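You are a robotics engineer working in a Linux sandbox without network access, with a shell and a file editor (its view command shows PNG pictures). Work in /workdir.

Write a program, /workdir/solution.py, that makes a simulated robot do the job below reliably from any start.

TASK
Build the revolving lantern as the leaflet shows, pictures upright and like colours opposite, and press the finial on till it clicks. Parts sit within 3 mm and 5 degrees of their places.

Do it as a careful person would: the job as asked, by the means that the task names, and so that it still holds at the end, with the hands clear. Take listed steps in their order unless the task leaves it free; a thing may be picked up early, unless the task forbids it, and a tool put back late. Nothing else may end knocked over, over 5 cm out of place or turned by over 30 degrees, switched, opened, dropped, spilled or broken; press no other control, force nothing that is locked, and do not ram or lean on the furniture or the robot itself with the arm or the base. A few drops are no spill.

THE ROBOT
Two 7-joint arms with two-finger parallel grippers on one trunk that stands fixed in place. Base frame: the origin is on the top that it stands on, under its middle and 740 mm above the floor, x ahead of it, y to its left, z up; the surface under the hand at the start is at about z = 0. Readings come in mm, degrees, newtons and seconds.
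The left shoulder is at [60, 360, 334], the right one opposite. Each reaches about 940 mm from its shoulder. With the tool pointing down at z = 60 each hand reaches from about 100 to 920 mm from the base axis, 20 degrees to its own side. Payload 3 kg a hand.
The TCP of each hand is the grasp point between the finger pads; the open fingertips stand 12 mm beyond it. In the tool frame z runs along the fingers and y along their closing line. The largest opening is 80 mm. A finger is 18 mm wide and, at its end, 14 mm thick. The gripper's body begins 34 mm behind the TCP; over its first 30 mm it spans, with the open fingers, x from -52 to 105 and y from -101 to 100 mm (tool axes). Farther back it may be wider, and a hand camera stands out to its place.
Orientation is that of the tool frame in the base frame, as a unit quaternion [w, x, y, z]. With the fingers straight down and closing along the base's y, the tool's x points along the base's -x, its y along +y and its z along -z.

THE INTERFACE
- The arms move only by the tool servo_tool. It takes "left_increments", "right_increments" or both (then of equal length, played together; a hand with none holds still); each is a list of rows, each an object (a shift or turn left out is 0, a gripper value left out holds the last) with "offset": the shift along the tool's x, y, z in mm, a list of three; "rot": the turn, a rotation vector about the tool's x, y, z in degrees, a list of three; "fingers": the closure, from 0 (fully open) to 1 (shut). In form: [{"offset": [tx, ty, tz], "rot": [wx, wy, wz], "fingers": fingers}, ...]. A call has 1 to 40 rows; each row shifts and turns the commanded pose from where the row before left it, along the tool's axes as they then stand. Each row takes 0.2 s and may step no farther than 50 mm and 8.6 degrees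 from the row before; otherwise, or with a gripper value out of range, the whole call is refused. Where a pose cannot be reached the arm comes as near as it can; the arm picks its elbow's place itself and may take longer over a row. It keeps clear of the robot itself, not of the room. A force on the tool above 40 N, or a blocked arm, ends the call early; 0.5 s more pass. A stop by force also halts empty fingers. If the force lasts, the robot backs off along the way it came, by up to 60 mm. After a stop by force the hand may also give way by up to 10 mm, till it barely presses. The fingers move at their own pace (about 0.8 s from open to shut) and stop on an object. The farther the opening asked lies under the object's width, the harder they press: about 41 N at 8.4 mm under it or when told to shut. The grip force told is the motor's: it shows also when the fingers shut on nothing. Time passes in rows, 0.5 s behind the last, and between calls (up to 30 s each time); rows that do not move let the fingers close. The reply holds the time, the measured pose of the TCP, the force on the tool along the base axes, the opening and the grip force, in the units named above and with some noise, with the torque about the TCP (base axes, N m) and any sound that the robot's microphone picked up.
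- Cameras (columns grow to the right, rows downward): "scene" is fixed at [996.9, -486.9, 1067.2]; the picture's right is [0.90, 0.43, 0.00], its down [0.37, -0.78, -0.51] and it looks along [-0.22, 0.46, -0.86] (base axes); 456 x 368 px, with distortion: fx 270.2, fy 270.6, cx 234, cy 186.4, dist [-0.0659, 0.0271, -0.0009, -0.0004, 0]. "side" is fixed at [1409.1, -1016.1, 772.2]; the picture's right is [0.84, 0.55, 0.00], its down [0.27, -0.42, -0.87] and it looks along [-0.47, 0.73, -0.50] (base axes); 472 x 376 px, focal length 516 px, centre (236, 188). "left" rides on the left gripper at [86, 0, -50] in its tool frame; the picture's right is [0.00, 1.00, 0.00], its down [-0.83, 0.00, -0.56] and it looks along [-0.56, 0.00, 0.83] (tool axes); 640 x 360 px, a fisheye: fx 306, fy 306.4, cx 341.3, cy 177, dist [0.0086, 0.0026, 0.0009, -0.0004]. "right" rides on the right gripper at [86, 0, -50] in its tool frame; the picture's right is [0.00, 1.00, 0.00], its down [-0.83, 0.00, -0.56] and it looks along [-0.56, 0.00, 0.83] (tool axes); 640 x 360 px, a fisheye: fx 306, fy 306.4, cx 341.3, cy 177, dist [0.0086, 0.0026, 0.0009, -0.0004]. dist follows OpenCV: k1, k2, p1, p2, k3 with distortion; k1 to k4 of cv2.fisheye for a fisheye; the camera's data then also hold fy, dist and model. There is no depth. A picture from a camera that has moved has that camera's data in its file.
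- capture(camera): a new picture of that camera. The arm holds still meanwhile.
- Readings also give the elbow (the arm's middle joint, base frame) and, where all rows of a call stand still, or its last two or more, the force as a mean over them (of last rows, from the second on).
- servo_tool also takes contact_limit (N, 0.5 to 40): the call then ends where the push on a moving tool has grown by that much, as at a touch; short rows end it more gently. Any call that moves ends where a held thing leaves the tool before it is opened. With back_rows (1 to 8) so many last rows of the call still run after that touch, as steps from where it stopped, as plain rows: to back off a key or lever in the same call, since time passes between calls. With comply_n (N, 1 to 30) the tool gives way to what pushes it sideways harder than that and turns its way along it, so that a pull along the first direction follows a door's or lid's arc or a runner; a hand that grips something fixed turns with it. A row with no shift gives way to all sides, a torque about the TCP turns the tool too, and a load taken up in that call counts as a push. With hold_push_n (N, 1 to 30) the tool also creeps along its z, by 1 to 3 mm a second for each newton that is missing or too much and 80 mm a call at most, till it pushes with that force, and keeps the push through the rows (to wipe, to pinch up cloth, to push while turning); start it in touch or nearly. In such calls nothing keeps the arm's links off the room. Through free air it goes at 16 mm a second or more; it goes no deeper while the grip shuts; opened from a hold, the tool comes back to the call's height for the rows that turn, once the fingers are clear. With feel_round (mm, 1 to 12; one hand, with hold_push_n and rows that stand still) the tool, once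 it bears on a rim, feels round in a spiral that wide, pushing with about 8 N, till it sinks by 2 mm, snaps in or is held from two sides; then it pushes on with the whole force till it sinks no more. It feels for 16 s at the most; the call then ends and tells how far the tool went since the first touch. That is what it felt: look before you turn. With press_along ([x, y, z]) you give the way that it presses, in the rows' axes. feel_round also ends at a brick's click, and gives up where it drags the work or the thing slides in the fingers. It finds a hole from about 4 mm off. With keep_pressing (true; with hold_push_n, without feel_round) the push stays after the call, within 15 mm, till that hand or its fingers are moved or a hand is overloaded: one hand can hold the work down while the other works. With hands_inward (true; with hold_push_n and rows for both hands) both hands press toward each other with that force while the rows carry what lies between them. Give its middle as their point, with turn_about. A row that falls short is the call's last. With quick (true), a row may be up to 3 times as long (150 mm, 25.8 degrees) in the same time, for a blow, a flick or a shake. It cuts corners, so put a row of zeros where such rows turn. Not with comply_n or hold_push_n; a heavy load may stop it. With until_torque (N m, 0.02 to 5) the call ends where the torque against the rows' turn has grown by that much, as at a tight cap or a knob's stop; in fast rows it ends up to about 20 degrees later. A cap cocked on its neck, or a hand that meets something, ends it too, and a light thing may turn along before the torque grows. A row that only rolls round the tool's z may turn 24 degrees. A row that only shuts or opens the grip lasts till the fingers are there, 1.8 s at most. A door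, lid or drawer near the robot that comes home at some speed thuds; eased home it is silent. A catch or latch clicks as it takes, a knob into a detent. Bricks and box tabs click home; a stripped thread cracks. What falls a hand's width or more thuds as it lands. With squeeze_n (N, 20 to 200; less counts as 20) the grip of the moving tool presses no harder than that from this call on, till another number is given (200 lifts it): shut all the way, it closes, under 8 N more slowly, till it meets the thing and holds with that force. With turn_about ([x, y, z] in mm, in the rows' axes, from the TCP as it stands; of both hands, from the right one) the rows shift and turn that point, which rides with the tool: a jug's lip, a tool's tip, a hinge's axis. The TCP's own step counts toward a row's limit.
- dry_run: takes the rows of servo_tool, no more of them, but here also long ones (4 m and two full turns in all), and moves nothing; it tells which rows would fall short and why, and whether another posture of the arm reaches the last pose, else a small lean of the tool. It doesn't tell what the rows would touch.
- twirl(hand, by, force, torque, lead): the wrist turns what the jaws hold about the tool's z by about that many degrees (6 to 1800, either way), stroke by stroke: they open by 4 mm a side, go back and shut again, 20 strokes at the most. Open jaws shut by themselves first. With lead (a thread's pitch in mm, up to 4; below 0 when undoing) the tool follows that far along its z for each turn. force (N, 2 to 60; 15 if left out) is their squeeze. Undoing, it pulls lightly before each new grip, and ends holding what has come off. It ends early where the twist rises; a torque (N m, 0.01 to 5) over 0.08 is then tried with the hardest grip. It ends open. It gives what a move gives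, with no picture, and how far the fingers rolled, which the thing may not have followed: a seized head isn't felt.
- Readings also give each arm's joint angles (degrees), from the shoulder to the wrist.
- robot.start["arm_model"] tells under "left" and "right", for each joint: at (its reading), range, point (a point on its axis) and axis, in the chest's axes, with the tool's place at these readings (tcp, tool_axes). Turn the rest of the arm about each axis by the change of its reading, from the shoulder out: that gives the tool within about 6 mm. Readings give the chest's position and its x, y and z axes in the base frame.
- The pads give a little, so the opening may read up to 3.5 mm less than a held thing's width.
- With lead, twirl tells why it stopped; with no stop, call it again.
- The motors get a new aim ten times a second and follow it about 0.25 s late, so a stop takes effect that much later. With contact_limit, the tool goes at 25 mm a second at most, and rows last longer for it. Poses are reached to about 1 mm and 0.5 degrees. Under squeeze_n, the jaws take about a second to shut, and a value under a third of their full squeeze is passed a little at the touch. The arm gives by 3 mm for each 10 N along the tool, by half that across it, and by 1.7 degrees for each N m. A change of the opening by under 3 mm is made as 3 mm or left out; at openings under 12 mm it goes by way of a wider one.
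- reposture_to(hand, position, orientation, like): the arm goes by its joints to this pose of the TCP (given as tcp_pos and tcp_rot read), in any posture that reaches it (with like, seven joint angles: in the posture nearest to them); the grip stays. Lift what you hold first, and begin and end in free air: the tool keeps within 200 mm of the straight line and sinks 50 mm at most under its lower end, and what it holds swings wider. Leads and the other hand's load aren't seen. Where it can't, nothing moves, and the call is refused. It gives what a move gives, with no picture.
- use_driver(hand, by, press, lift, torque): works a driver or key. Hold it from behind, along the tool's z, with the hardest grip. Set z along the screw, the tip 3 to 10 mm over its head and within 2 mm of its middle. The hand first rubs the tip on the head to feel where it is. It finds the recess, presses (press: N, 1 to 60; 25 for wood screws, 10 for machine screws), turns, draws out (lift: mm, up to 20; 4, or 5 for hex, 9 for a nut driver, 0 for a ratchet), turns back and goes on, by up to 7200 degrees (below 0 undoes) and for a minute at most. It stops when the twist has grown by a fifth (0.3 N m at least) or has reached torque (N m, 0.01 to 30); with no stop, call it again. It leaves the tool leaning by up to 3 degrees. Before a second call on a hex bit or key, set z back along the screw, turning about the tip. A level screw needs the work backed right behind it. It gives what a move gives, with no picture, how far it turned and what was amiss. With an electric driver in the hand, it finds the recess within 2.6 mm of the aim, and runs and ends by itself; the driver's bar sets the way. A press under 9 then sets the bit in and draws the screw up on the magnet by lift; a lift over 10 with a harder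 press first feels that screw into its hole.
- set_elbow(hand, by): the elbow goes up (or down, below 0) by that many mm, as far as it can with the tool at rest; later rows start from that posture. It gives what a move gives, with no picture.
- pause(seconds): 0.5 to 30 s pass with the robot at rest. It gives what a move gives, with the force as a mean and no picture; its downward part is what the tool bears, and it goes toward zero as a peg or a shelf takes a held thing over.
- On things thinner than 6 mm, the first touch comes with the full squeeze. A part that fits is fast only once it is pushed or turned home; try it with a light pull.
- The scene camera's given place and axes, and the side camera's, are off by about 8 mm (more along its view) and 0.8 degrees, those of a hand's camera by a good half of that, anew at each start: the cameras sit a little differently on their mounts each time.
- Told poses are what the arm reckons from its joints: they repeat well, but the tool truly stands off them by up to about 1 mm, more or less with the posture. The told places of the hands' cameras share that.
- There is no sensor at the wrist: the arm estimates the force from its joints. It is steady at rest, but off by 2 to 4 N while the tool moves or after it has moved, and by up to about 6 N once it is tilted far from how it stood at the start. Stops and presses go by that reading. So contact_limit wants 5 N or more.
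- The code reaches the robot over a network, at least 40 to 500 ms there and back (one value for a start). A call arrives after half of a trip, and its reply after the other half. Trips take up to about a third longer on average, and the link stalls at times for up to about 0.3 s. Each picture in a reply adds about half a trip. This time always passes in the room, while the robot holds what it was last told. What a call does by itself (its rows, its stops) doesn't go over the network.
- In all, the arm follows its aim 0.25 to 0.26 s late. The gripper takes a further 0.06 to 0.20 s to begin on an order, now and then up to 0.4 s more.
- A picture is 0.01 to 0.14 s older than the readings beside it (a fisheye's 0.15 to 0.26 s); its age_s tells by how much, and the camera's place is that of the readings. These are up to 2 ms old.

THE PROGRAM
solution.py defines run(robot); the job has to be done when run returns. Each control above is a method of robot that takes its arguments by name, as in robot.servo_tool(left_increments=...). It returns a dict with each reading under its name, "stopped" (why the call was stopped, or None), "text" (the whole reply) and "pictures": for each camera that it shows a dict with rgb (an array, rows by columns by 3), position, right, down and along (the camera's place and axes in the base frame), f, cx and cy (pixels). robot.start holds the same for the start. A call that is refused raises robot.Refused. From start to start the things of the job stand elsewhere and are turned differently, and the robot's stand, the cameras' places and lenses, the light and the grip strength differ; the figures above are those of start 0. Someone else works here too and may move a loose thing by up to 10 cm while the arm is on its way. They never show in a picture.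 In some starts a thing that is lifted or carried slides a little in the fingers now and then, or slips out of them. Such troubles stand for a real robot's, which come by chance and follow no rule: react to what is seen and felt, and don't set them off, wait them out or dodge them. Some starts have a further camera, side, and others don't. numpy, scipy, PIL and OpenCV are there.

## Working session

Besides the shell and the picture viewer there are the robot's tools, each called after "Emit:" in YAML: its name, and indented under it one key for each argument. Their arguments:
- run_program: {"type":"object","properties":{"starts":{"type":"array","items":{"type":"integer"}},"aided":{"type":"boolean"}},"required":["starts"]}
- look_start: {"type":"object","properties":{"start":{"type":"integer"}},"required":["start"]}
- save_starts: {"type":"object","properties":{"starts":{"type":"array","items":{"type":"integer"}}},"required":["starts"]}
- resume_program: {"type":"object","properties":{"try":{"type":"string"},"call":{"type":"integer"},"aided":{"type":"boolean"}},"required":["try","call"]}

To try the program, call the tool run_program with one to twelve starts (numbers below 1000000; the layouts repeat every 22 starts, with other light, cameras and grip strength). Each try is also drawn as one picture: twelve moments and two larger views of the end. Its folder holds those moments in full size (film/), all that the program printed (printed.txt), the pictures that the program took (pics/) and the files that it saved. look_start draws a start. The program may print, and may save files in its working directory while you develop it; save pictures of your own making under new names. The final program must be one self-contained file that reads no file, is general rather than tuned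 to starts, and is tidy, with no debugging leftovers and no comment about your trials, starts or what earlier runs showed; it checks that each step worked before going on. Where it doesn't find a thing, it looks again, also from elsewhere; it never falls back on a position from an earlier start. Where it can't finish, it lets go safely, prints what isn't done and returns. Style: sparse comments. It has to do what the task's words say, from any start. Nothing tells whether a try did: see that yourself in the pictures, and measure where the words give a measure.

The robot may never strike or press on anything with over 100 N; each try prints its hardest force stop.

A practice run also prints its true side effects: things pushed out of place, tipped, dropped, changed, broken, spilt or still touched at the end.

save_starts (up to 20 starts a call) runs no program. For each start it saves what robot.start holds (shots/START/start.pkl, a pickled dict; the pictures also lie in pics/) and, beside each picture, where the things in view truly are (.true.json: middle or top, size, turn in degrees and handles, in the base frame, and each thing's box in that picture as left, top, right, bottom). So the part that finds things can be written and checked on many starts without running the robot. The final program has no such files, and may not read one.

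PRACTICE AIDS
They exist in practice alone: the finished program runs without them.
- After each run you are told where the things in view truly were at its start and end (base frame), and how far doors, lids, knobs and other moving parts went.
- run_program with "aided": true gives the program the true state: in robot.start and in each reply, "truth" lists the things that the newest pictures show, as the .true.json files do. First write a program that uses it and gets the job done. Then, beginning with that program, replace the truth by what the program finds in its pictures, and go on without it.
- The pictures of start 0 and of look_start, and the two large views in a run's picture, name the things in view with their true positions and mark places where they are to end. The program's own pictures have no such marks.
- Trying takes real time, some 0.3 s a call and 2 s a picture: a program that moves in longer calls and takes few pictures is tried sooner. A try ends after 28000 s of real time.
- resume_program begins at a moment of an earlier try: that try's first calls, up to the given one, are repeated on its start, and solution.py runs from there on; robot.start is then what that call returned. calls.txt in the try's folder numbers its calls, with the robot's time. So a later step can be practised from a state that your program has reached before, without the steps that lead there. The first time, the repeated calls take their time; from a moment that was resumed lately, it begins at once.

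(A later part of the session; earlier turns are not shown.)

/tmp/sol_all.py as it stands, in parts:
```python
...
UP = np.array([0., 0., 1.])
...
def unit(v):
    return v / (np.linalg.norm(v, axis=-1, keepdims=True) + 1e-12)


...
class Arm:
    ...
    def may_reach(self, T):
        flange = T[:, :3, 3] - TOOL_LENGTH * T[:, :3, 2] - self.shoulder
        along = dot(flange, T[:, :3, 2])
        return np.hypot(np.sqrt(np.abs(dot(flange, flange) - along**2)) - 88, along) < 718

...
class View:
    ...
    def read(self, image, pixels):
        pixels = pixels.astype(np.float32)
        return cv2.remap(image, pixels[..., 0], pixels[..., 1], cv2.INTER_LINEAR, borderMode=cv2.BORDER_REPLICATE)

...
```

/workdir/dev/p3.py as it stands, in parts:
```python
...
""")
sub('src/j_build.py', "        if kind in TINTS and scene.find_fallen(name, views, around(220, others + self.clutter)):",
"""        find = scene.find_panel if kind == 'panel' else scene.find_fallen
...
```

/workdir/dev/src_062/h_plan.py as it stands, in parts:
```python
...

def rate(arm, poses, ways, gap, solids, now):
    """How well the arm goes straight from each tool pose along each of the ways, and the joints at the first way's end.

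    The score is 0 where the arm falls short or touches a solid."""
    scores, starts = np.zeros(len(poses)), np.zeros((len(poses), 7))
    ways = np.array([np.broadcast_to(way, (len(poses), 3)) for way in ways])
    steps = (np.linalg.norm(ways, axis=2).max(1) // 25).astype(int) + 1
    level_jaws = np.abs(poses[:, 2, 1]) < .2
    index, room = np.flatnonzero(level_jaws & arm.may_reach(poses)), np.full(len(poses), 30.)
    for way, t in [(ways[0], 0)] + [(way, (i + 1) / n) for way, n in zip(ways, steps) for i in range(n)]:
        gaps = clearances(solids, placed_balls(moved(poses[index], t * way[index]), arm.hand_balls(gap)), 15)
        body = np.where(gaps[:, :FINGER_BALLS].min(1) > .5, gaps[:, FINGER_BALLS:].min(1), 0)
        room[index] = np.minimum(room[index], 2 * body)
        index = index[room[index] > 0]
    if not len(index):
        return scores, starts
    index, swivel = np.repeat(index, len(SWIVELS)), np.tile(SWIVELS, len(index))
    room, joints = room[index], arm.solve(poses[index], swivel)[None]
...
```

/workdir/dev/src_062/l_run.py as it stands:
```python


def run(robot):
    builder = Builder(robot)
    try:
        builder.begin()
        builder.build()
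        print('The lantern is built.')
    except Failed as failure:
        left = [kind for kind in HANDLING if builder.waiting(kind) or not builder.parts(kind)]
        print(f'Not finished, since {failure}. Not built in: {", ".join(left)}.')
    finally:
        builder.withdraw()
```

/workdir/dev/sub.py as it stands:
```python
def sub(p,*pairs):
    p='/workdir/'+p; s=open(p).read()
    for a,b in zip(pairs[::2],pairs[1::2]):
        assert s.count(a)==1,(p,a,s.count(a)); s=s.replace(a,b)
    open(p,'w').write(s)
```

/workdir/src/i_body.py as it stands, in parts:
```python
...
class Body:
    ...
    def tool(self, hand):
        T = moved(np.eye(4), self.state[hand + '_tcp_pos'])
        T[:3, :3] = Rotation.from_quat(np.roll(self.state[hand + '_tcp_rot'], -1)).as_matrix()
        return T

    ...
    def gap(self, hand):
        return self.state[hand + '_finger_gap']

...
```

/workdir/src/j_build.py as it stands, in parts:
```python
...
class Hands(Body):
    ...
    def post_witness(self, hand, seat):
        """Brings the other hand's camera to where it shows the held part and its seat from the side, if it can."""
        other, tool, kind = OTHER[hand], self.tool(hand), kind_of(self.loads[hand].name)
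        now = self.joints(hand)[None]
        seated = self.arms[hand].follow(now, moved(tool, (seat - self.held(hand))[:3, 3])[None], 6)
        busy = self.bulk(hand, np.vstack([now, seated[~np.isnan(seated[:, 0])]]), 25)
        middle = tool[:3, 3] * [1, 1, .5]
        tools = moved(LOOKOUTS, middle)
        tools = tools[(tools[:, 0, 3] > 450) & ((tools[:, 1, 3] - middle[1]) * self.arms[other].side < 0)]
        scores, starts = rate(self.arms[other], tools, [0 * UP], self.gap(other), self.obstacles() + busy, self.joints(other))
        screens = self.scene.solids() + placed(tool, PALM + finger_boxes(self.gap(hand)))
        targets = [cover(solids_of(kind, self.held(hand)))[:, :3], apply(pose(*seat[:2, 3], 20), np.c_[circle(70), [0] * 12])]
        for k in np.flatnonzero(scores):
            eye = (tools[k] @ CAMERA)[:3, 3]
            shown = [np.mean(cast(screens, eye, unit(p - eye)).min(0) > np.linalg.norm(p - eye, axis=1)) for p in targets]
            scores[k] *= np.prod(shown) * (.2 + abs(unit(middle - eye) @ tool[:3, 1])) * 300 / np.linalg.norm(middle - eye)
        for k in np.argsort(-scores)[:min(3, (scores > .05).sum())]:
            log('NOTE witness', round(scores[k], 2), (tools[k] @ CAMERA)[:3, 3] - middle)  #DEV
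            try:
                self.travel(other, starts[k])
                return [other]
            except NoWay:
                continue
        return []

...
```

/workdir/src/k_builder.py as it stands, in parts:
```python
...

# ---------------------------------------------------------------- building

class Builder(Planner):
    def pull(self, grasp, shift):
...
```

```bash
cd /workdir/dev; cp -r ../src src_070; python - <<'E'
import os
s=open('/workdir/src/k_builder.py').read()
i=s.index('\n\n# ---------------------------------------------------------------- building')
open('/workdir/src/k_planner.py','w').write(s[:i]); open('/workdir/src/m_builder.py','w').write(s[i:])
os.remove('/workdir/src/k_builder.py'); os.rename('/workdir/src/l_run.py','/workdir/src/n_run.py')
E
cat > /tmp/e.py <<'E'
from sub import sub
sub('src/h_plan.py',
'''def rate(arm, poses, ways, gap, solids, now):
    """How well the arm goes straight from each tool pose along each of the ways, and the joints at the first way's end.

    The score is 0 where the arm falls short or touches a solid."""
    scores, starts = np.zeros(len(poses)), np.zeros((len(poses), 7))
    ways = np.array([np.broadcast_to(way, (len(poses), 3)) for way in ways])
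    steps = (np.linalg.norm(ways, axis=2).max(1) // 25).astype(int) + 1
    level_jaws = np.abs(poses[:, 2, 1]) < .2
    index, room = np.flatnonzero(level_jaws & arm.may_reach(poses)), np.full(len(poses), 30.)
''','''def upward(tool):
    """The steepest way up along the pads."""
    return unit(UP - tool[..., 2:3, 1] * tool[..., :3, 1])


def rate(arm, poses, rise, ways, gap, solids, now):
    """How well the arm rises from each tool pose and goes from it along each of the ways, and its joints when risen.

    The score is 0 where the arm falls short or touches a solid."""
    scores, starts = np.zeros(len(poses)), np.zeros((len(poses), 7))
    ways = np.array([np.broadcast_to(way, (len(poses), 3)) for way in [rise * upward(poses), *ways]])
    steps = (np.linalg.norm(ways, axis=2).max(1) // 25).astype(int) + 1
    index, room = np.flatnonzero((np.abs(poses[:, 2, 1]) < .8) & arm.may_reach(poses)), np.full(len(poses), 30.)
''')
sub('src/j_build.py', "rate(self.arms[other], tools, [0 * UP], self.gap(other)", "rate(self.arms[other], tools, 0, [], self.gap(other)")
E
PYTHONPATH=. python /tmp/e.py; grep -n "self.reach(" ../src/*.py | cut -c1-190
```

```text
../src/k_planner.py:64:        return [self.reach(hand, kind, seats, [(h.entry + 30) * UP], self.obstacles(scene=scene)) for hand in HANDS]
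../src/k_planner.py:69:        picks = [self.reach(hand, kind, poses, [HOVER * UP], self.obstacles([name, *but], scene)) for hand in HANDS]
../src/k_planner.py:135:            free = self.reach(hand, kind, at, ways[:1], self.obstacles([name]), every)
../src/k_planner.py:136:            pull = self.reach(hand, kind, at, ways, self.obstacles(movers), every)
../src/k_planner.py:147:        found = [self.reach(hand, 'finial', poses, [HOVER * UP], self.obstacles(['finial'], scene), LYING_GRIPS)
../src/k_planner.py:178:        reach = self.reach(hand, 'post', starts, [HOVER * UP, ways, ways + HOVER * UP], self.obstacles())
../src/m_builder.py:42:                pick = self.reach(hand, 'post', [self.scene.poses[post]], [HOVER * UP], self.obstacles([post]))
../src/m_builder.py:95:        reach = self.reach(hand, 'spindle', [seat], [42 * UP], self.obstacles(), turns(ROUND) @ grip)
../src/m_builder.py:111:        shared = [self.reach(hand, 'finial', poses, [HOVER * UP], self.obstacles(['finial'], finished),
../src/m_builder.py:118:                put = self.reach(hand, 'finial', poses, [HOVER * UP], self.obstacles(['finial']), LYING_GRIPS[ks])
../src/m_builder.py:153:            pick = self.reach(hand, kind, poses, [HOVER * UP], solids, holds)
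../src/m_builder.py:154:            put = self.reach(hand, kind, [level(self.scene.poses[support]) @ seat], [(h.entry + 30) * UP], solids, holds)
```

```bash
cd /workdir; ls src dev; wc -l src/*.py; cat src/h_plan.py src/k_planner.py
```

```text
dev:
build.py
cp.py
cpb.py
data.py
det.py
det2.py
det3.py
det4.py
dims.py
draw.py
drops_a.pkl
drops_all.pkl
drops_b.pkl
e1.py
e10.py
e11.py
e12.py
e13.py
e14.py
e15.py
e16.py
e2.py
e3.py
e4.py
e5.py
e6.py
e7.py
e8.py
e9.py
est.py
ev.sh
ev2.sh
exp.py
feas.py
feas2.py
feas3.py
feas4.py
feas5.py
fv.py
hooks.py
kin.py
lg.sh
lib0.py
load.py
m1.py
m2.py
m3.py
m4.py
m5.py
m6.py
m7.py
meas.py
mem.py
mk.sh
mock.py
montage.py
p1.py
p2.py
p3.py
panels_all.pkl
par.sh
plan1.py
res.py
show.py
src_060
src_062
src_070
st.py
sub.py
t1.py
t10.py
t11.py
t12.py
t13.py
t14.py
t15.py
t16.py
t17.py
t18.py
t2.py
t3.py
t4.py
t40.py
t41.py
t42.py
t43.py
t44.py
t45.py
t46.py
t5.py
t50.py
t51.py
t52.py
t53.py
t54.py
t55.py
t56.py
t57.py
t6.py
t60.py
t61.py
t62.py
t63.py
t64.py
t65.py
t66.py
t67.py
t68.py
t69.py
t7.py
t70.py
t71.py
t72.py
t73.py
t74.py
t75.py
t76.py
t8.py
t9.py
tab.py
tab2.py
top.py
vis.py
world0.py
x1.py
x10.py
x11.py
x12.py
x13.py
x14.py
x2.py
x3.py
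x4.py
x5.py
x6.py
x7.py
x8.py
x9.py
x9a.py
x9b.py

src:
a_geom.py
b_arm.py
c_parts.py
d_view.py
e_find.py
f_fit.py
f_mounts.py
g_scene.py
h_plan.py
i_body.py
j_build.py
k_planner.py
m_builder.py
n_run.py
    92 src/a_geom.py
   167 src/b_arm.py
    81 src/c_parts.py
   119 src/d_view.py
   172 src/e_find.py
   148 src/f_fit.py
    82 src/f_mounts.py
   158 src/g_scene.py
   109 src/h_plan.py
   170 src/i_body.py
   373 src/j_build.py
   179 src/k_planner.py
   249 src/m_builder.py
    13 src/n_run.py
  2112 total


# ---------------------------------------------------------------- planning

SWIVELS = np.arange(-60, 61, 15.)
FINGER_BALLS = 12


def cover(solids, radius=8.):
    """Balls that fill the given solids."""
    balls = []
    for s in solids:
        r = min(radius, max(s.half.min(), 4))
        inner = np.maximum(s.half - r, 0)
        points = grid(*(np.linspace(-h, h, int(np.ceil(h / 9)) + 1) for h in inner))
        if s.form != 'box':
            points[:, :2] *= np.minimum(1, inner[0] / (np.hypot(*points[:, :2].T) + 1e-9))[:, None]
        balls.append(np.c_[apply(s.pose, points), np.full(len(points), r)])
    return np.vstack(balls)


def upward(tool):
    """The steepest way up along the pads."""
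    return unit(UP - tool[..., 2:3, 1] * tool[..., :3, 1])


def rate(arm, poses, rise, ways, gap, solids, now):
    """How well the arm rises from each tool pose and goes from it along each of the ways, and its joints when risen.

    The score is 0 where the arm falls short or touches a solid."""
    scores, starts = np.zeros(len(poses)), np.zeros((len(poses), 7))
    ways = np.array([np.broadcast_to(way, (len(poses), 3)) for way in [rise * upward(poses), *ways]])
    steps = (np.linalg.norm(ways, axis=2).max(1) // 25).astype(int) + 1
    index, room = np.flatnonzero((np.abs(poses[:, 2, 1]) < .8) & arm.may_reach(poses)), np.full(len(poses), 30.)
    for way, t in [(ways[0], 0)] + [(way, (i + 1) / n) for way, n in zip(ways, steps) for i in range(n)]:
        gaps = clearances(solids, placed_balls(moved(poses[index], t * way[index]), arm.hand_balls(gap)), 15)
        body = np.where(gaps[:, :FINGER_BALLS].min(1) > .5, gaps[:, FINGER_BALLS:].min(1), 0)
        room[index] = np.minimum(room[index], 2 * body)
        index = index[room[index] > 0]
    if not len(index):
        return scores, starts
    index, swivel = np.repeat(index, len(SWIVELS)), np.tile(SWIVELS, len(index))
    room, joints = room[index], arm.solve(poses[index], swivel)[None]
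    for leg in range(len(ways) + 1):
        if leg:
            goals = moved(poses[index], ways[leg - 1, index])
            joints = np.concatenate([joints, arm.follow(joints[0], goals, steps[leg - 1])[None]])
        keep = ~np.isnan(joints[leg, :, 0])
        if keep.any():
            room[keep] = np.minimum(room[keep], clearances(solids, arm.balls(joints[leg, keep]), 30).min(1))
        keep &= room > 0
        if not keep.any():
            return scores, starts
        index, swivel, room, joints = index[keep], swivel[keep], room[keep], joints[:, keep]
    bend = -np.degrees(joints[:, :, 3].max(0))
    ease = np.exp(-np.abs(swivel) / 250 - np.abs(joints[1] - now).max(1) / 25) * (.4 + .6 * ramp(bend, 35, 60))
    score = (1 - np.exp(-(room / 8)**1.6)) * ease
    order = np.argsort(score)
    scores[index[order]], starts[index[order]] = score[order], joints[1, order]
    return scores, starts


def waypoints(arm, start, goal, count=900):
    """Joint poses above and around the way from start to goal, the nearer ones first."""
    random, spread = np.random.default_rng(0), np.linspace(0, 1, count)[:, None]
    vias = start + random.choice([0, .25, .5, .75, 1], (count, 1), p=[.27, .14, .18, .14, .27]) * (goal - start)
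    vias = np.clip(vias + random.normal(0, [.3, .3, .3, .4, .7, .7, .7], (count, 7)) * spread, arm.low, arm.high)
    aside = random.normal([-.3, 0, 0], [.4, .4, 0], (count, 3)) * random.choice([0, 1, 1], (count, 1))
    rise = random.uniform(20, np.minimum(60 + 900 * spread, 300))
    vias = arm.follow(vias, moved(arm.frames(vias)[:, 7], rise * (UP + aside)), 4)
    return vias[~np.isnan(vias[:, 0])]


def route(arm, start, goal, tool_balls, solids, margin):
    """Joint poses that lead from start to goal in straight legs, clear of the solids; None if none do."""
    ends = np.array([start, goal])
    end_tcp = arm.frames(ends)[:, 7, :3, 3]
    end_room = clearances(solids, arm.balls(ends, tool_balls), 40).min(1)

    def free(q):
        # The margin is less near the two ends, where things may be close.
        away = np.linalg.norm(arm.frames(q)[:, 7, None, :3, 3] - end_tcp, axis=2)
        near = np.minimum(away / 8 + np.maximum(end_room, 0), away / 2 + end_room) - 2
        return clearances(solids, arm.balls(q, tool_balls), margin + 1).min(1) > np.minimum(margin, near.min(1))

    def clear(a, b):
        q = np.linspace(a, b, int(np.abs(a - b).max() / .03) + 6)
        return free(q[2::5]).all() and free(q).all()

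    def shortened(way):
        if len(way) < 3:
            return way
        k = next(k for k in range(len(way) - 1, 0, -1) if k == 1 or clear(way[0], way[k]))
        return way[:1] + shortened(way[k:])

    if clear(start, goal):
        return [start, goal]
    # Two trees of ways grow from the ends till they share a pose.
    vias, trees = waypoints(arm, start, goal), ([[start]], [[goal]])
    for via in vias[free(vias)][:250]:
        for tree in trees:
            nearest = sorted(tree[1:], key=lambda way: np.linalg.norm(way[-1] - via) + len(way) / 4)[:2]
            for way in tree[:1] + nearest:
                if clear(way[-1], via):
                    tree.append(way + [via])
                    break
        if all(tree[-1][-1] is via for tree in trees):
            return shortened(trees[0][-1] + trees[1][-1][-2::-1])
    return None


# ---------------------------------------------------------------- choosing what to do

Reach = namedtuple('Reach', 'scores grips starts')
Plan = namedtuple('Plan', 'score grasp seat start hope')
GOOD = .1
STAND_PLAY = 41.


def merit(plans):
    return np.prod([plan.score + .01 * plan.hope for plan in plans])


def outlook(kind):
    """Upright grips on the middle are best; a camera that leans over the fingers sees less of what they hold."""
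    lean, aside = HANDLING[kind].grips[:, 0, 2:].T
    sight = np.exp(-(lean / np.where(lean > 0, .6, 1.1))**2 - (aside / 50)**2)
    return .3 + .7 * sight / sight.max()


def slides(balls, shift, others, room):
    """Whether balls can be moved by shift while they keep that much room, or as much as they have now."""
    path = balls + np.linspace(0, 1, int(np.linalg.norm(shift) / 8) + 2)[:, None, None] * np.r_[shift, 0]
    gaps = clearances(others, path, 20).min(1)
    return gaps.min() > min(room, gaps[0] - .5)


class Planner(Hands):
    def __init__(self, robot):
        super().__init__(robot)
        self.homes, self.unlucky = {}, []

    def parts(self, kind):
        return sorted(name for name in self.scene.poses if kind_of(name) == kind)

    def waiting(self, kind):
        return [name for name in self.parts(kind) if self.scene.carriers.get(name) != 'base']

    def finished(self, shift=0.):
        """The scene as it will be when only the finial is left, with the base shifted by so much."""
        scene = self.scene.copy()
        scene.move('base', moved(scene.poses['base'], shift))
        for kind, h in list(HANDLING.items())[:-1]:
            scene.poses.update(zip(self.parts(kind), level(scene.poses[h.support]) @ np.array(h.seats)))
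        return scene

    def reach(self, hand, kind, poses, ways, solids, grips=None):
        """For a part at each pose and each grip: the score, the grip turned as is best, and the joints to start in."""
        h = HANDLING[kind]
        turned = turns(h.turns) @ h.grips[:, None] if grips is None else grips.reshape(len(grips), -1, 4, 4)
        tools = np.asarray(poses)[:, None, None] @ turned
        shape = tools.shape[:3]
        ways = [np.broadcast_to(np.reshape(way, (-1, 1, 1, 3)), shape + (3,)).reshape(-1, 3) for way in ways]
        scores, starts = rate(self.arms[hand], tools.reshape(-1, 4, 4), ways, h.opening, solids, self.joints(hand))
        for side, q in self.unlucky:
            scores *= 1 - .7 * (side == hand) * np.exp(-dot(starts - q, starts - q) / .3)
        at = (*np.indices(shape[:2]), scores.reshape(shape).argmax(2))
        return Reach(scores.reshape(shape)[at], turned[at[1:]], starts.reshape(shape + (7,))[at])

    def seatings(self, kind, scene):
        h = HANDLING[kind]
        seats = level(scene.poses[h.support]) @ np.array(h.seats)
        return [self.reach(hand, kind, seats, [(h.entry + 30) * UP], self.obstacles(scene=scene)) for hand in HANDS]

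    def plans(self, name, poses, scene, seatings, but=()):
        """The best plan for a part from each of the poses to each of its seats."""
        kind = kind_of(name)
        picks = [self.reach(hand, kind, poses, [HOVER * UP], self.obstacles([name, *but], scene)) for hand in HANDS]
        scores = np.stack([pick.scores[:, None] * place.scores for pick, place in zip(picks, seatings)], 2)
        scores *= outlook(kind)

        def best(i, seat):
            a, k = np.unravel_index(scores[i, seat].argmax(), scores.shape[2:])
            grasp = Grasp(HANDS[a], name, picks[a].grips[i, k], picks[a].starts[i, k])
            # It counts for a little if one end at least is within reach of a hand.
            hope = (max(r.scores[i].max() for r in picks) + .1) * (max(r.scores[seat].max() for r in seatings) + .1)
            return Plan(scores[i, seat, a, k], grasp, seat, seatings[a].starts[seat, k], hope)

        return [[best(i, seat) for seat in range(scores.shape[1])] for i in range(len(poses))]

    def prospects(self, name, poses, scene):
        plans = self.plans(name, poses, scene, self.seatings(kind_of(name), scene))
        return np.array([row[0].score for row in plans])

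    def assign(self, kind, scene, seatings, but=()):
        """Shares the free seats out among the waiting parts of a kind, with like colours opposite."""
        h, names = HANDLING[kind], self.waiting(kind)
        seats = (scene.poses[h.support] @ np.array(h.seats))[:, :3, 3]
        taken = {name: np.linalg.norm(seats - scene.poses[name][:3, 3], axis=1).argmin()
                 for name in self.parts(kind) if name not in names}
        table = [self.plans(name, [scene.poses[name]], scene, seatings, but)[0] for name in names]
        orders = itertools.permutations(set(range(len(seats))) - set(taken.values()))
        if kind == 'panel':
            orders = [order for order in orders if len({(seat + (name in self.scene.yellow)) % 2 for name, seat in
                                                        [*taken.items(), *zip(names, order)]}) == 1]
        return max(([row[seat] for row, seat in zip(table, order)] for order in orders), key=merit)

    def most_urgent(self, kind, plans):
        """The hardest of the good plans goes first, unless it gets easier once other parts are out of its way."""
        if max(plan.score for plan in plans) < GOOD:
            return max(plans, key=lambda plan: plan.score)
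        alone = self.assign(kind, self.scene, self.seatings(kind, self.scene), self.waiting(kind))
        return min([(a.score**3 / plan.score**2, plan) for a, plan in zip(alone, plans) if plan.score >= GOOD],
                   key=lambda option: option[0])[1]

    def shifts(self, whole, kind):
        """What it would do for the parts of a kind to slide a stand or the base this way or that."""
        scene, movers = self.scene, [whole] + self.scene.riders(whole)
        T, seatings = scene.poses[whole], self.seatings(kind, scene)
        empty = [stand for stand in SEATS if not scene.riders(stand)]
        balls = cover([s for name in movers for s in solids_of(name, scene.poses[name])])
        # A panel would slide along its slot.
        steps = grid([0], range(-80, 81, 8), [0]) if whole == 'panel stand' else grid(*[range(-72, 73, 18)] * 2, [0])
        for shift in steps @ T[:3, :3].T:
            if (np.linalg.norm((T - self.homes[whole])[:2, 3] + shift[:2]) < STAND_PLAY
                    and slides(balls, shift, scene.solids(movers + empty) + self.clutter, 4)):
                trial = scene.copy()
                trial.move(whole, moved(T, shift))
                plans = self.assign(kind, trial, self.seatings(kind, trial) if whole == 'base' else seatings)
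                bump = 1 if slides(balls, shift, scene.solids(movers), 4) else .2
                yield merit(plans) * bump * np.exp(-np.linalg.norm(shift) / 100), whole, shift

    def handle(self, names, shift):
        """The best grasp on one of the parts by which to drag what they stand in, with its score."""
        scene, kind, best = self.scene, kind_of(names[0]), (0, None)
        h, whole = HANDLING[kind], scene.carriers[names[0]]
        movers = [whole] + scene.riders(whole)
        middle = np.mean([scene.poses[name][:3, 3] for name in movers], 0)
        for hand, name, counter in itertools.product(HANDS, names, (1, 0) if kind == 'post' else (0,)):
            at, ways = [scene.poses[name]], [HOVER * UP, shift, shift + HOVER * UP]
            # A post is best turned as far as its hole allows, against the way that the whole would swing.
            swing = np.clip(np.cross(at[0][:3, 3] - middle, unit(shift))[2], -12, 12) * (kind == 'post')
            every = (pose(yaw=-swing * counter) @ turns(h.turns)[:, None] @ h.grips).reshape(-1, 4, 4)
            free = self.reach(hand, kind, at, ways[:1], self.obstacles([name]), every)
            pull = self.reach(hand, kind, at, ways, self.obstacles(movers), every)
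            scores = np.minimum(free.scores, pull.scores)[0] * np.tile(outlook(kind), h.turns)
            scores /= 1 + (swing * (1 - counter) / 8)**2
            k = scores.argmax()
            if scores[k] > best[0]:
                best = scores[k], Grasp(hand, name, every[k], pull.starts[0, k])
        return best

    def holds_on_finial(self, poses, scene):
        """For each hand, the ways to take the lying finial from any side; held by its ends it may squirt out."""
        across = .15 + .85 * np.cos(np.radians(LYING_SIDES[:, 0]))**2
        found = [self.reach(hand, 'finial', poses, [HOVER * UP], self.obstacles(['finial'], scene), LYING_GRIPS)
                 for hand in HANDS]
        return [(reach, reach.scores * across) for reach in found]

    def finial_in_reach(self, poses, scene):
        return np.max([scores.max(1) for _, scores in self.holds_on_finial(poses, scene)], 0)

    def strokes(self, name, worth):
        """Pushes that take a part to a better place: what each is worth, where the post starts, and its way."""
        T, others, found = self.scene.poses[name], self.scene.solids([name]) + self.clutter, []
        balls = cover(solids_of(name, T))
        middle = apply(T, middle_of(kind_of(name)))
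        for heading in range(0, 360, 15):
            along = pose(yaw=heading)[:3, 0]
            back = ((middle - balls[:, :3]) @ along + balls[:, 3]).max() + 13
            start = pose(*(middle - back * along)[:2], 2.5, heading)
            post = cover(solids_of('post', start))
            for length in (20, 35, 55, 80, 110):
                shift, way = length * along, (length + 5) * along
                if not (middle[0] + shift[0] < max(middle[0], 880) and clearances(others, post).min() > 4
                        and slides(balls, shift, others, 8) and slides(post, way, others, 4)):
                    break
                found.append((moved(T, shift), np.exp(-length / 100), start, way))
        if not found:
            raise Failed(f'the {name} is hemmed in')
        ends, shortness, starts, ways = (np.array(x) for x in zip(*found))
        values = worth(ends)
        return values * (values > GOOD) * shortness, starts, ways

    def sweeps(self, hand, strokes):
        values, starts, ways = strokes
        reach = self.reach(hand, 'post', starts, [HOVER * UP, ways, ways + HOVER * UP], self.obstacles())
        return reach._replace(scores=reach.scores * values[:, None])
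```

```bash
cd /workdir; cat src/m_builder.py src/n_run.py
```

```text
# ---------------------------------------------------------------- building

class Builder(Planner):
    def pull(self, grasp, shift):
        hand, whole = grasp.hand, self.scene.carriers[grasp.name]
        self.grasp(grasp)
        before = self.tool(hand)
        self.nudge(hand, shift, 20, contact_limit=10)
        self.scene.move(whole, moved(self.scene.poses[whole], (self.tool(hand) - before)[:3, 3] * [1, 1, 0]))
        self.fingers(hand, HANDLING[kind_of(grasp.name)].opening)
        self.nudge(hand, HOVER * UP, 60)
        self.locate(hand, grasp.name)

    def drag(self, kind, plans):
        """Slides a stand or the base a little, by a part in it, so that more parts of the kind can be built in."""
        options = [option for whole in (kind + ' stand', 'base') for option in self.shifts(whole, kind)]
        for value, whole, shift in sorted(options, key=lambda option: -option[0]):
            if value < 2 * merit(plans):
                break
            names = [name for name in self.scene.riders(whole) if kind_of(name) == ('post' if whole == 'base' else kind)]
            score, grasp = self.handle(names, shift) if names else (0, None)
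            if score > GOOD:
                log('DRAG', whole, grasp.name, grasp.hand, shift.round(), round(value, 3), round(merit(plans), 3), round(score, 2))  #DEV
                if whole == 'base' and self.bring_out_finial(shift):
                    return True
                self.pull(grasp, shift)
                if whole == 'base':
                    # A second grip sets the post square again.
                    self.pull(self.handle([grasp.name], 0 * UP)[1] or grasp, 0 * UP)
                return True
        return False

    def rake(self, name, worth):
        """Pushes a low part that the hands cannot get at, with a post, to a place of more worth."""
        posts = [post for post in self.parts('post') if len(self.waiting('panel')) == 4]
        strokes, options = self.strokes(name, worth), [(0, None, None)]
        for hand in HANDS:
            sweeps = self.sweeps(hand, strokes).scores.max(0)
            for post in posts:
                pick = self.reach(hand, 'post', [self.scene.poses[post]], [HOVER * UP], self.obstacles([post]))
                scores = sweeps * pick.scores[0] * outlook('post')
                k = scores.argmax()
                options.append((scores[k], k, Grasp(hand, post, pick.grips[0, k], pick.starts[0, k])))
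        score, k, grasp = max(options, key=lambda option: option[0])
        log('RAKE', name, score, grasp and grasp[:2], k)  #DEV
        if score < .01:
            return False
        hand = grasp.hand
        self.pick(grasp)
        for _ in range(4):
            sweeps = self.sweeps(hand, strokes)
            i = sweeps.scores[:, k].argmax()
            if not sweeps.scores[i, k]:
                break
            start = strokes[1][i] @ sweeps.grips[i, k]
            log('STROKE', strokes[0][i], sweeps.scores[i, k], strokes[1][i][:3, 3], strokes[2][i])  #DEV
            self.approach(hand, sweeps.starts[i, k])
            self.glide(hand, start, 25, contact_limit=6)
            self.nudge(hand, strokes[2][i], 15, contact_limit=8)
            self.nudge(hand, -3 * unit(strokes[2][i]), 15)
            self.nudge(hand, HOVER * UP, 60)
            self.scene.move(name, moved(self.scene.poses[name], strokes[2][i] - 5 * unit(strokes[2][i])))
            self.seek(name, hand)
            if worth([self.scene.poses[name]])[0] > GOOD:
                break
            strokes = self.strokes(name, worth)
        self.put_back(hand)
        return True

    def regrip(self, hand):
        """Takes the spindle deeper, down to the palm, while the other hand holds it by its collar."""
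        other, load, arm = OTHER[hand], self.loads[hand], self.arms[hand]
        tilt = np.degrees(np.arcsin(load.in_hand[0, 2]))
        self.fingers(other, 36)
        self.travel(hand, self.posture(hand, MEETING, -90, tilt, 0))
        self.travel(other, self.posture(other, MEETING - 140 * UP, 90, 95, 180))
        self.measure_load(hand, [self.look(hand, past_load=False)])
        T = self.held(hand) @ pose(yaw=-yaw_of(self.held(hand)) - 90 * arm.side)
        self.glide(other, T @ tool_pose((0, 0, 17), 0, 95, 180), 25, contact_limit=8)
        self.fingers(other, 0)
        log('NOTE helper', self.gap(other), self.force(other), self.force(hand))  #DEV
        if 11 < self.gap(other) < 17:
            self.fingers(hand, 20)
            self.glide(hand, T @ tool_pose((0, 0, 56), 0), 25, contact_limit=8)
            self.nudge(hand, -18 * T[:3, 2], 5, contact_limit=5)
            self.fingers(hand, 0)
            log('NOTE deep', (inv(T) @ self.tool(hand))[:3, 3], self.force(other), self.force(hand))  #DEV
            self.loads[hand] = load._replace(in_hand=inv(self.tool(hand)) @ T)
        self.fingers(other, 36)
        self.nudge(other, -80 * UP, 60)
        self.park(other)
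        seat, grip = level(self.scene.poses['light']) @ HANDLING['spindle'].seats[0], inv(self.loads[hand].in_hand)
        reach = self.reach(hand, 'spindle', [seat], [42 * UP], self.obstacles(), turns(ROUND) @ grip)
        log('NOTE onward', reach.scores.max().round(2))  #DEV
        if not reach.scores.any():
            raise Failed('the light is out of reach')
        return reach.starts[0, reach.scores.argmax()]

    def carry_finial(self, finished):
        """Lays the finial down where and how it can be taken for the last step."""
        T = self.scene.poses['finial']
        taken = self.scene.solids(['finial']) + self.clutter + solids_of('frame', self.homes['frame'])
        spots = grid(range(550, 851, 30), range(-450, 451, 30), [10], [0])
        spots = spots[clearances(taken, spots) > 48]
        poses = np.array([pose(x, y) @ turn @ FINIAL_REST for x, y, _, _ in spots for turn in turns(ROUND)])
        values = self.prospects('finial', poses, finished).reshape(len(spots), ROUND)
        values = np.prod([np.roll(values, k, 1) for k in (-1, 0, 1)], 0).ravel()**(1 / 3)
        # Failing that, it goes where the other hand can take it over.
        shared = [self.reach(hand, 'finial', poses, [HOVER * UP], self.obstacles(['finial'], finished),
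                             np.array([lying_grip(0, 0), lying_grip(180, 0)])).scores.max(1) for hand in HANDS]
        values = np.maximum(values, .3 * np.min(shared, 0) + .002)
        options = [(0, None, None, None)]
        for hand, (pick, scores) in zip(HANDS, self.holds_on_finial([T], self.scene)):
            ks = np.argsort(-scores[0])[:min(16, (scores > 0).sum())]
            if len(ks):
                put = self.reach(hand, 'finial', poses, [HOVER * UP], self.obstacles(['finial']), LYING_GRIPS[ks])
                total = values[:, None] * put.scores * scores[0, ks]**2
                i, j = np.unravel_index(total.argmax(), total.shape)
                grasp = Grasp(hand, 'finial', LYING_GRIPS[ks[j]], pick.starts[0, ks[j]])
                options.append((total[i, j], grasp, poses[i], put.starts[i, j]))
                log('   carry option', hand, LYING_SIDES[ks[j]], scores[0, ks[j]], put.scores[i, j], values[i], poses[i][:2, 3], yaw_of(poses[i] @ inv(FINIAL_REST)))  #DEV
        score, grasp, spot, start = max(options, key=lambda option: option[0])
        if not score:
            return False
        self.pick(grasp)
        self.travel(grasp.hand, start)
        self.set_down(grasp.hand, spot)
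        self.locate(grasp.hand, 'finial')
        return True

    def bring_out_finial(self, shift=0.):
        """Fetches the finial early if it would be hard to get at once the lantern stands."""
        def now_and_later():
            return [self.finial_in_reach([self.scene.poses['finial']], scene)[0]
                    for scene in (self.scene, self.finished(shift))]

        if max(now_and_later()) < 2.5 * GOOD:
            self.rake('finial', lambda poses: self.finial_in_reach(poses, self.scene) / 2.5)
        now, later = now_and_later()
        log('FINIAL', round(now, 2), round(later, 2))  #DEV
        return later < min(.6, .75 * now) and self.carry_finial(self.finished(shift))

    def salvage(self, name):
        """Puts a part that has toppled back into its stand, or else into the lantern; tells whether it did."""
        kind, T, solids, options = kind_of(name), self.scene.poses[name], self.obstacles([name]), [(0,) * 6]
        if kind not in RESCUE or abs(lean_of(T) - 100 * (kind == 'finial')) < 40:
            return False
        h, poses = HANDLING[kind], [T, upended(kind, T)] if kind == 'post' else [T]
        holds = turns(h.turns) @ RESCUE[kind][:, None]
        for hand, (support, seat) in itertools.product(HANDS, self.vacancies(name)):
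            pick = self.reach(hand, kind, poses, [HOVER * UP], solids, holds)
            put = self.reach(hand, kind, [level(self.scene.poses[support]) @ seat], [(h.entry + 30) * UP], solids, holds)
            scores = pick.scores * put.scores * {'light': 0, 'base': .5}.get(support, 1)
            i, k = np.unravel_index(scores.argmax(), scores.shape)
            grasp = Grasp(hand, name, pick.grips[i, k], pick.starts[i, k])
            options.append((scores[i, k], poses[i], grasp, put.starts[0, k], support, seat))
        score, T, grasp, start, support, seat = max(options, key=lambda option: option[0])
        log('SALVAGE', name, round(score, 2), grasp and grasp.hand, support, grasp and round(lean_of(grasp.grip)))  #DEV
        if score:
            self.scene.poses[name] = T
            self.pick(grasp)
            self.travel(grasp.hand, start)
            self.insert(grasp.hand, support, seat)
        return score > 0

    def make_room(self, kind, plans):
        if kind in ('post', 'panel'):
            return self.drag(kind, plans)
        if kind == 'finial':
            return self.carry_finial(self.scene)
        return kind in LOOSE and self.rake(kind, lambda poses: self.prospects(kind, poses, self.scene))

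    def add(self, kind):
        """Builds in one part of that kind, after making room if need be."""
        for tries_left in (4, 3, 2, 1, 0):
            self.scene.straighten()
            if any(map(self.salvage, self.waiting(kind))):
                return
            plans = self.assign(kind, self.scene, self.seatings(kind, self.scene))
            log('PLANS', [(p.grasp.name, p.grasp.hand[0], p.seat, round(float(p.score), 2)) for p in plans])  #DEV
            if min(p.score for p in plans) > (GOOD if kind == 'light' else 2.5 * GOOD) or not tries_left or not self.make_room(kind, plans):
                break
        plan = self.most_urgent(kind, plans)
        hand, h = plan.grasp.hand, HANDLING[kind]
        if not plan.score:
            raise Failed(f'the {kind} is out of reach')
        log('JOB', plan.grasp.name, hand, plan.seat, round(plan.score, 2), 'tilt', round(np.degrees(np.arcsin(-inv(plan.grasp.grip)[0, 2]))))  #DEV
        self.pick(plan.grasp)
        self.travel(hand, self.regrip(hand) if kind == 'spindle' else plan.start)
        self.insert(hand, h.support, h.seats[plan.seat])

    def recover(self, trouble):
        """Frees the hands, and looks for what went missing."""
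        low = min(HANDS, key=lambda hand: self.tool(hand)[2, 3])
        if not self.loads[low]:
            self.fingers(low, min(self.gap(low) + 12, 80))
        self.nudge(low, np.clip(260 - self.tool(low)[2, 3], 0, 50) * UP, 40)
        if isinstance(trouble, Missing):
            self.seek(trouble.name, low)
            self.homes[trouble.name] = self.scene.poses[trouble.name]
        for hand in HANDS:
            if self.loads[hand]:
                self.put_back(hand)

    def persist(self, action, *arguments):
        trouble, self.unlucky = None, []
        for _ in range(6):
            try:
                if trouble:
                    self.recover(trouble)
                if action == self.add and not self.waiting(*arguments):
                    return
                return action(*arguments)
            except Lost:
                raise
            except Failed as failure:
                log('TROUBLE', failure)  #DEV
                trouble = failure
                self.unlucky += self.aims.items()
        raise trouble

    def begin(self):
        views = self.get_bearings()
        self.homes = dict(self.scene.poses)
        self.scene.yellow = set(sorted(self.parts('panel'), key=lambda panel: self.scene.yellowness(panel, views))[2:])

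    def build(self):
        for kind in HANDLING:
            if kind != 'finial' and self.waiting(kind):
                self.persist(self.bring_out_finial)
            while self.waiting(kind):
                self.persist(self.add, kind)
                checkpoint(self, f'{kind}{len(self.waiting(kind))}')  #DEV

    def withdraw(self):
        """Sets down what the hands still hold, and takes them out of the way."""
        for hand in HANDS:
            for action in (self.put_back, self.lower, self.park):
                try:
                    if self.loads[hand] or action == self.park:
                        action(hand)
                except Failed as failure:
                    print(failure)

    def lower(self, hand):
        self.nudge(hand, -self.tool(hand)[2, 3] * UP, 25, contact_limit=6)
        self.release(hand, self.held(hand))


def run(robot):
    builder = Builder(robot)
    try:
        builder.begin()
        builder.build()
        print('The lantern is built.')
    except Failed as failure:
        left = [kind for kind in HANDLING if builder.waiting(kind) or not builder.parts(kind)]
        print(f'Not finished, since {failure}. Not built in: {", ".join(left)}.')
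    finally:
        builder.withdraw()
```

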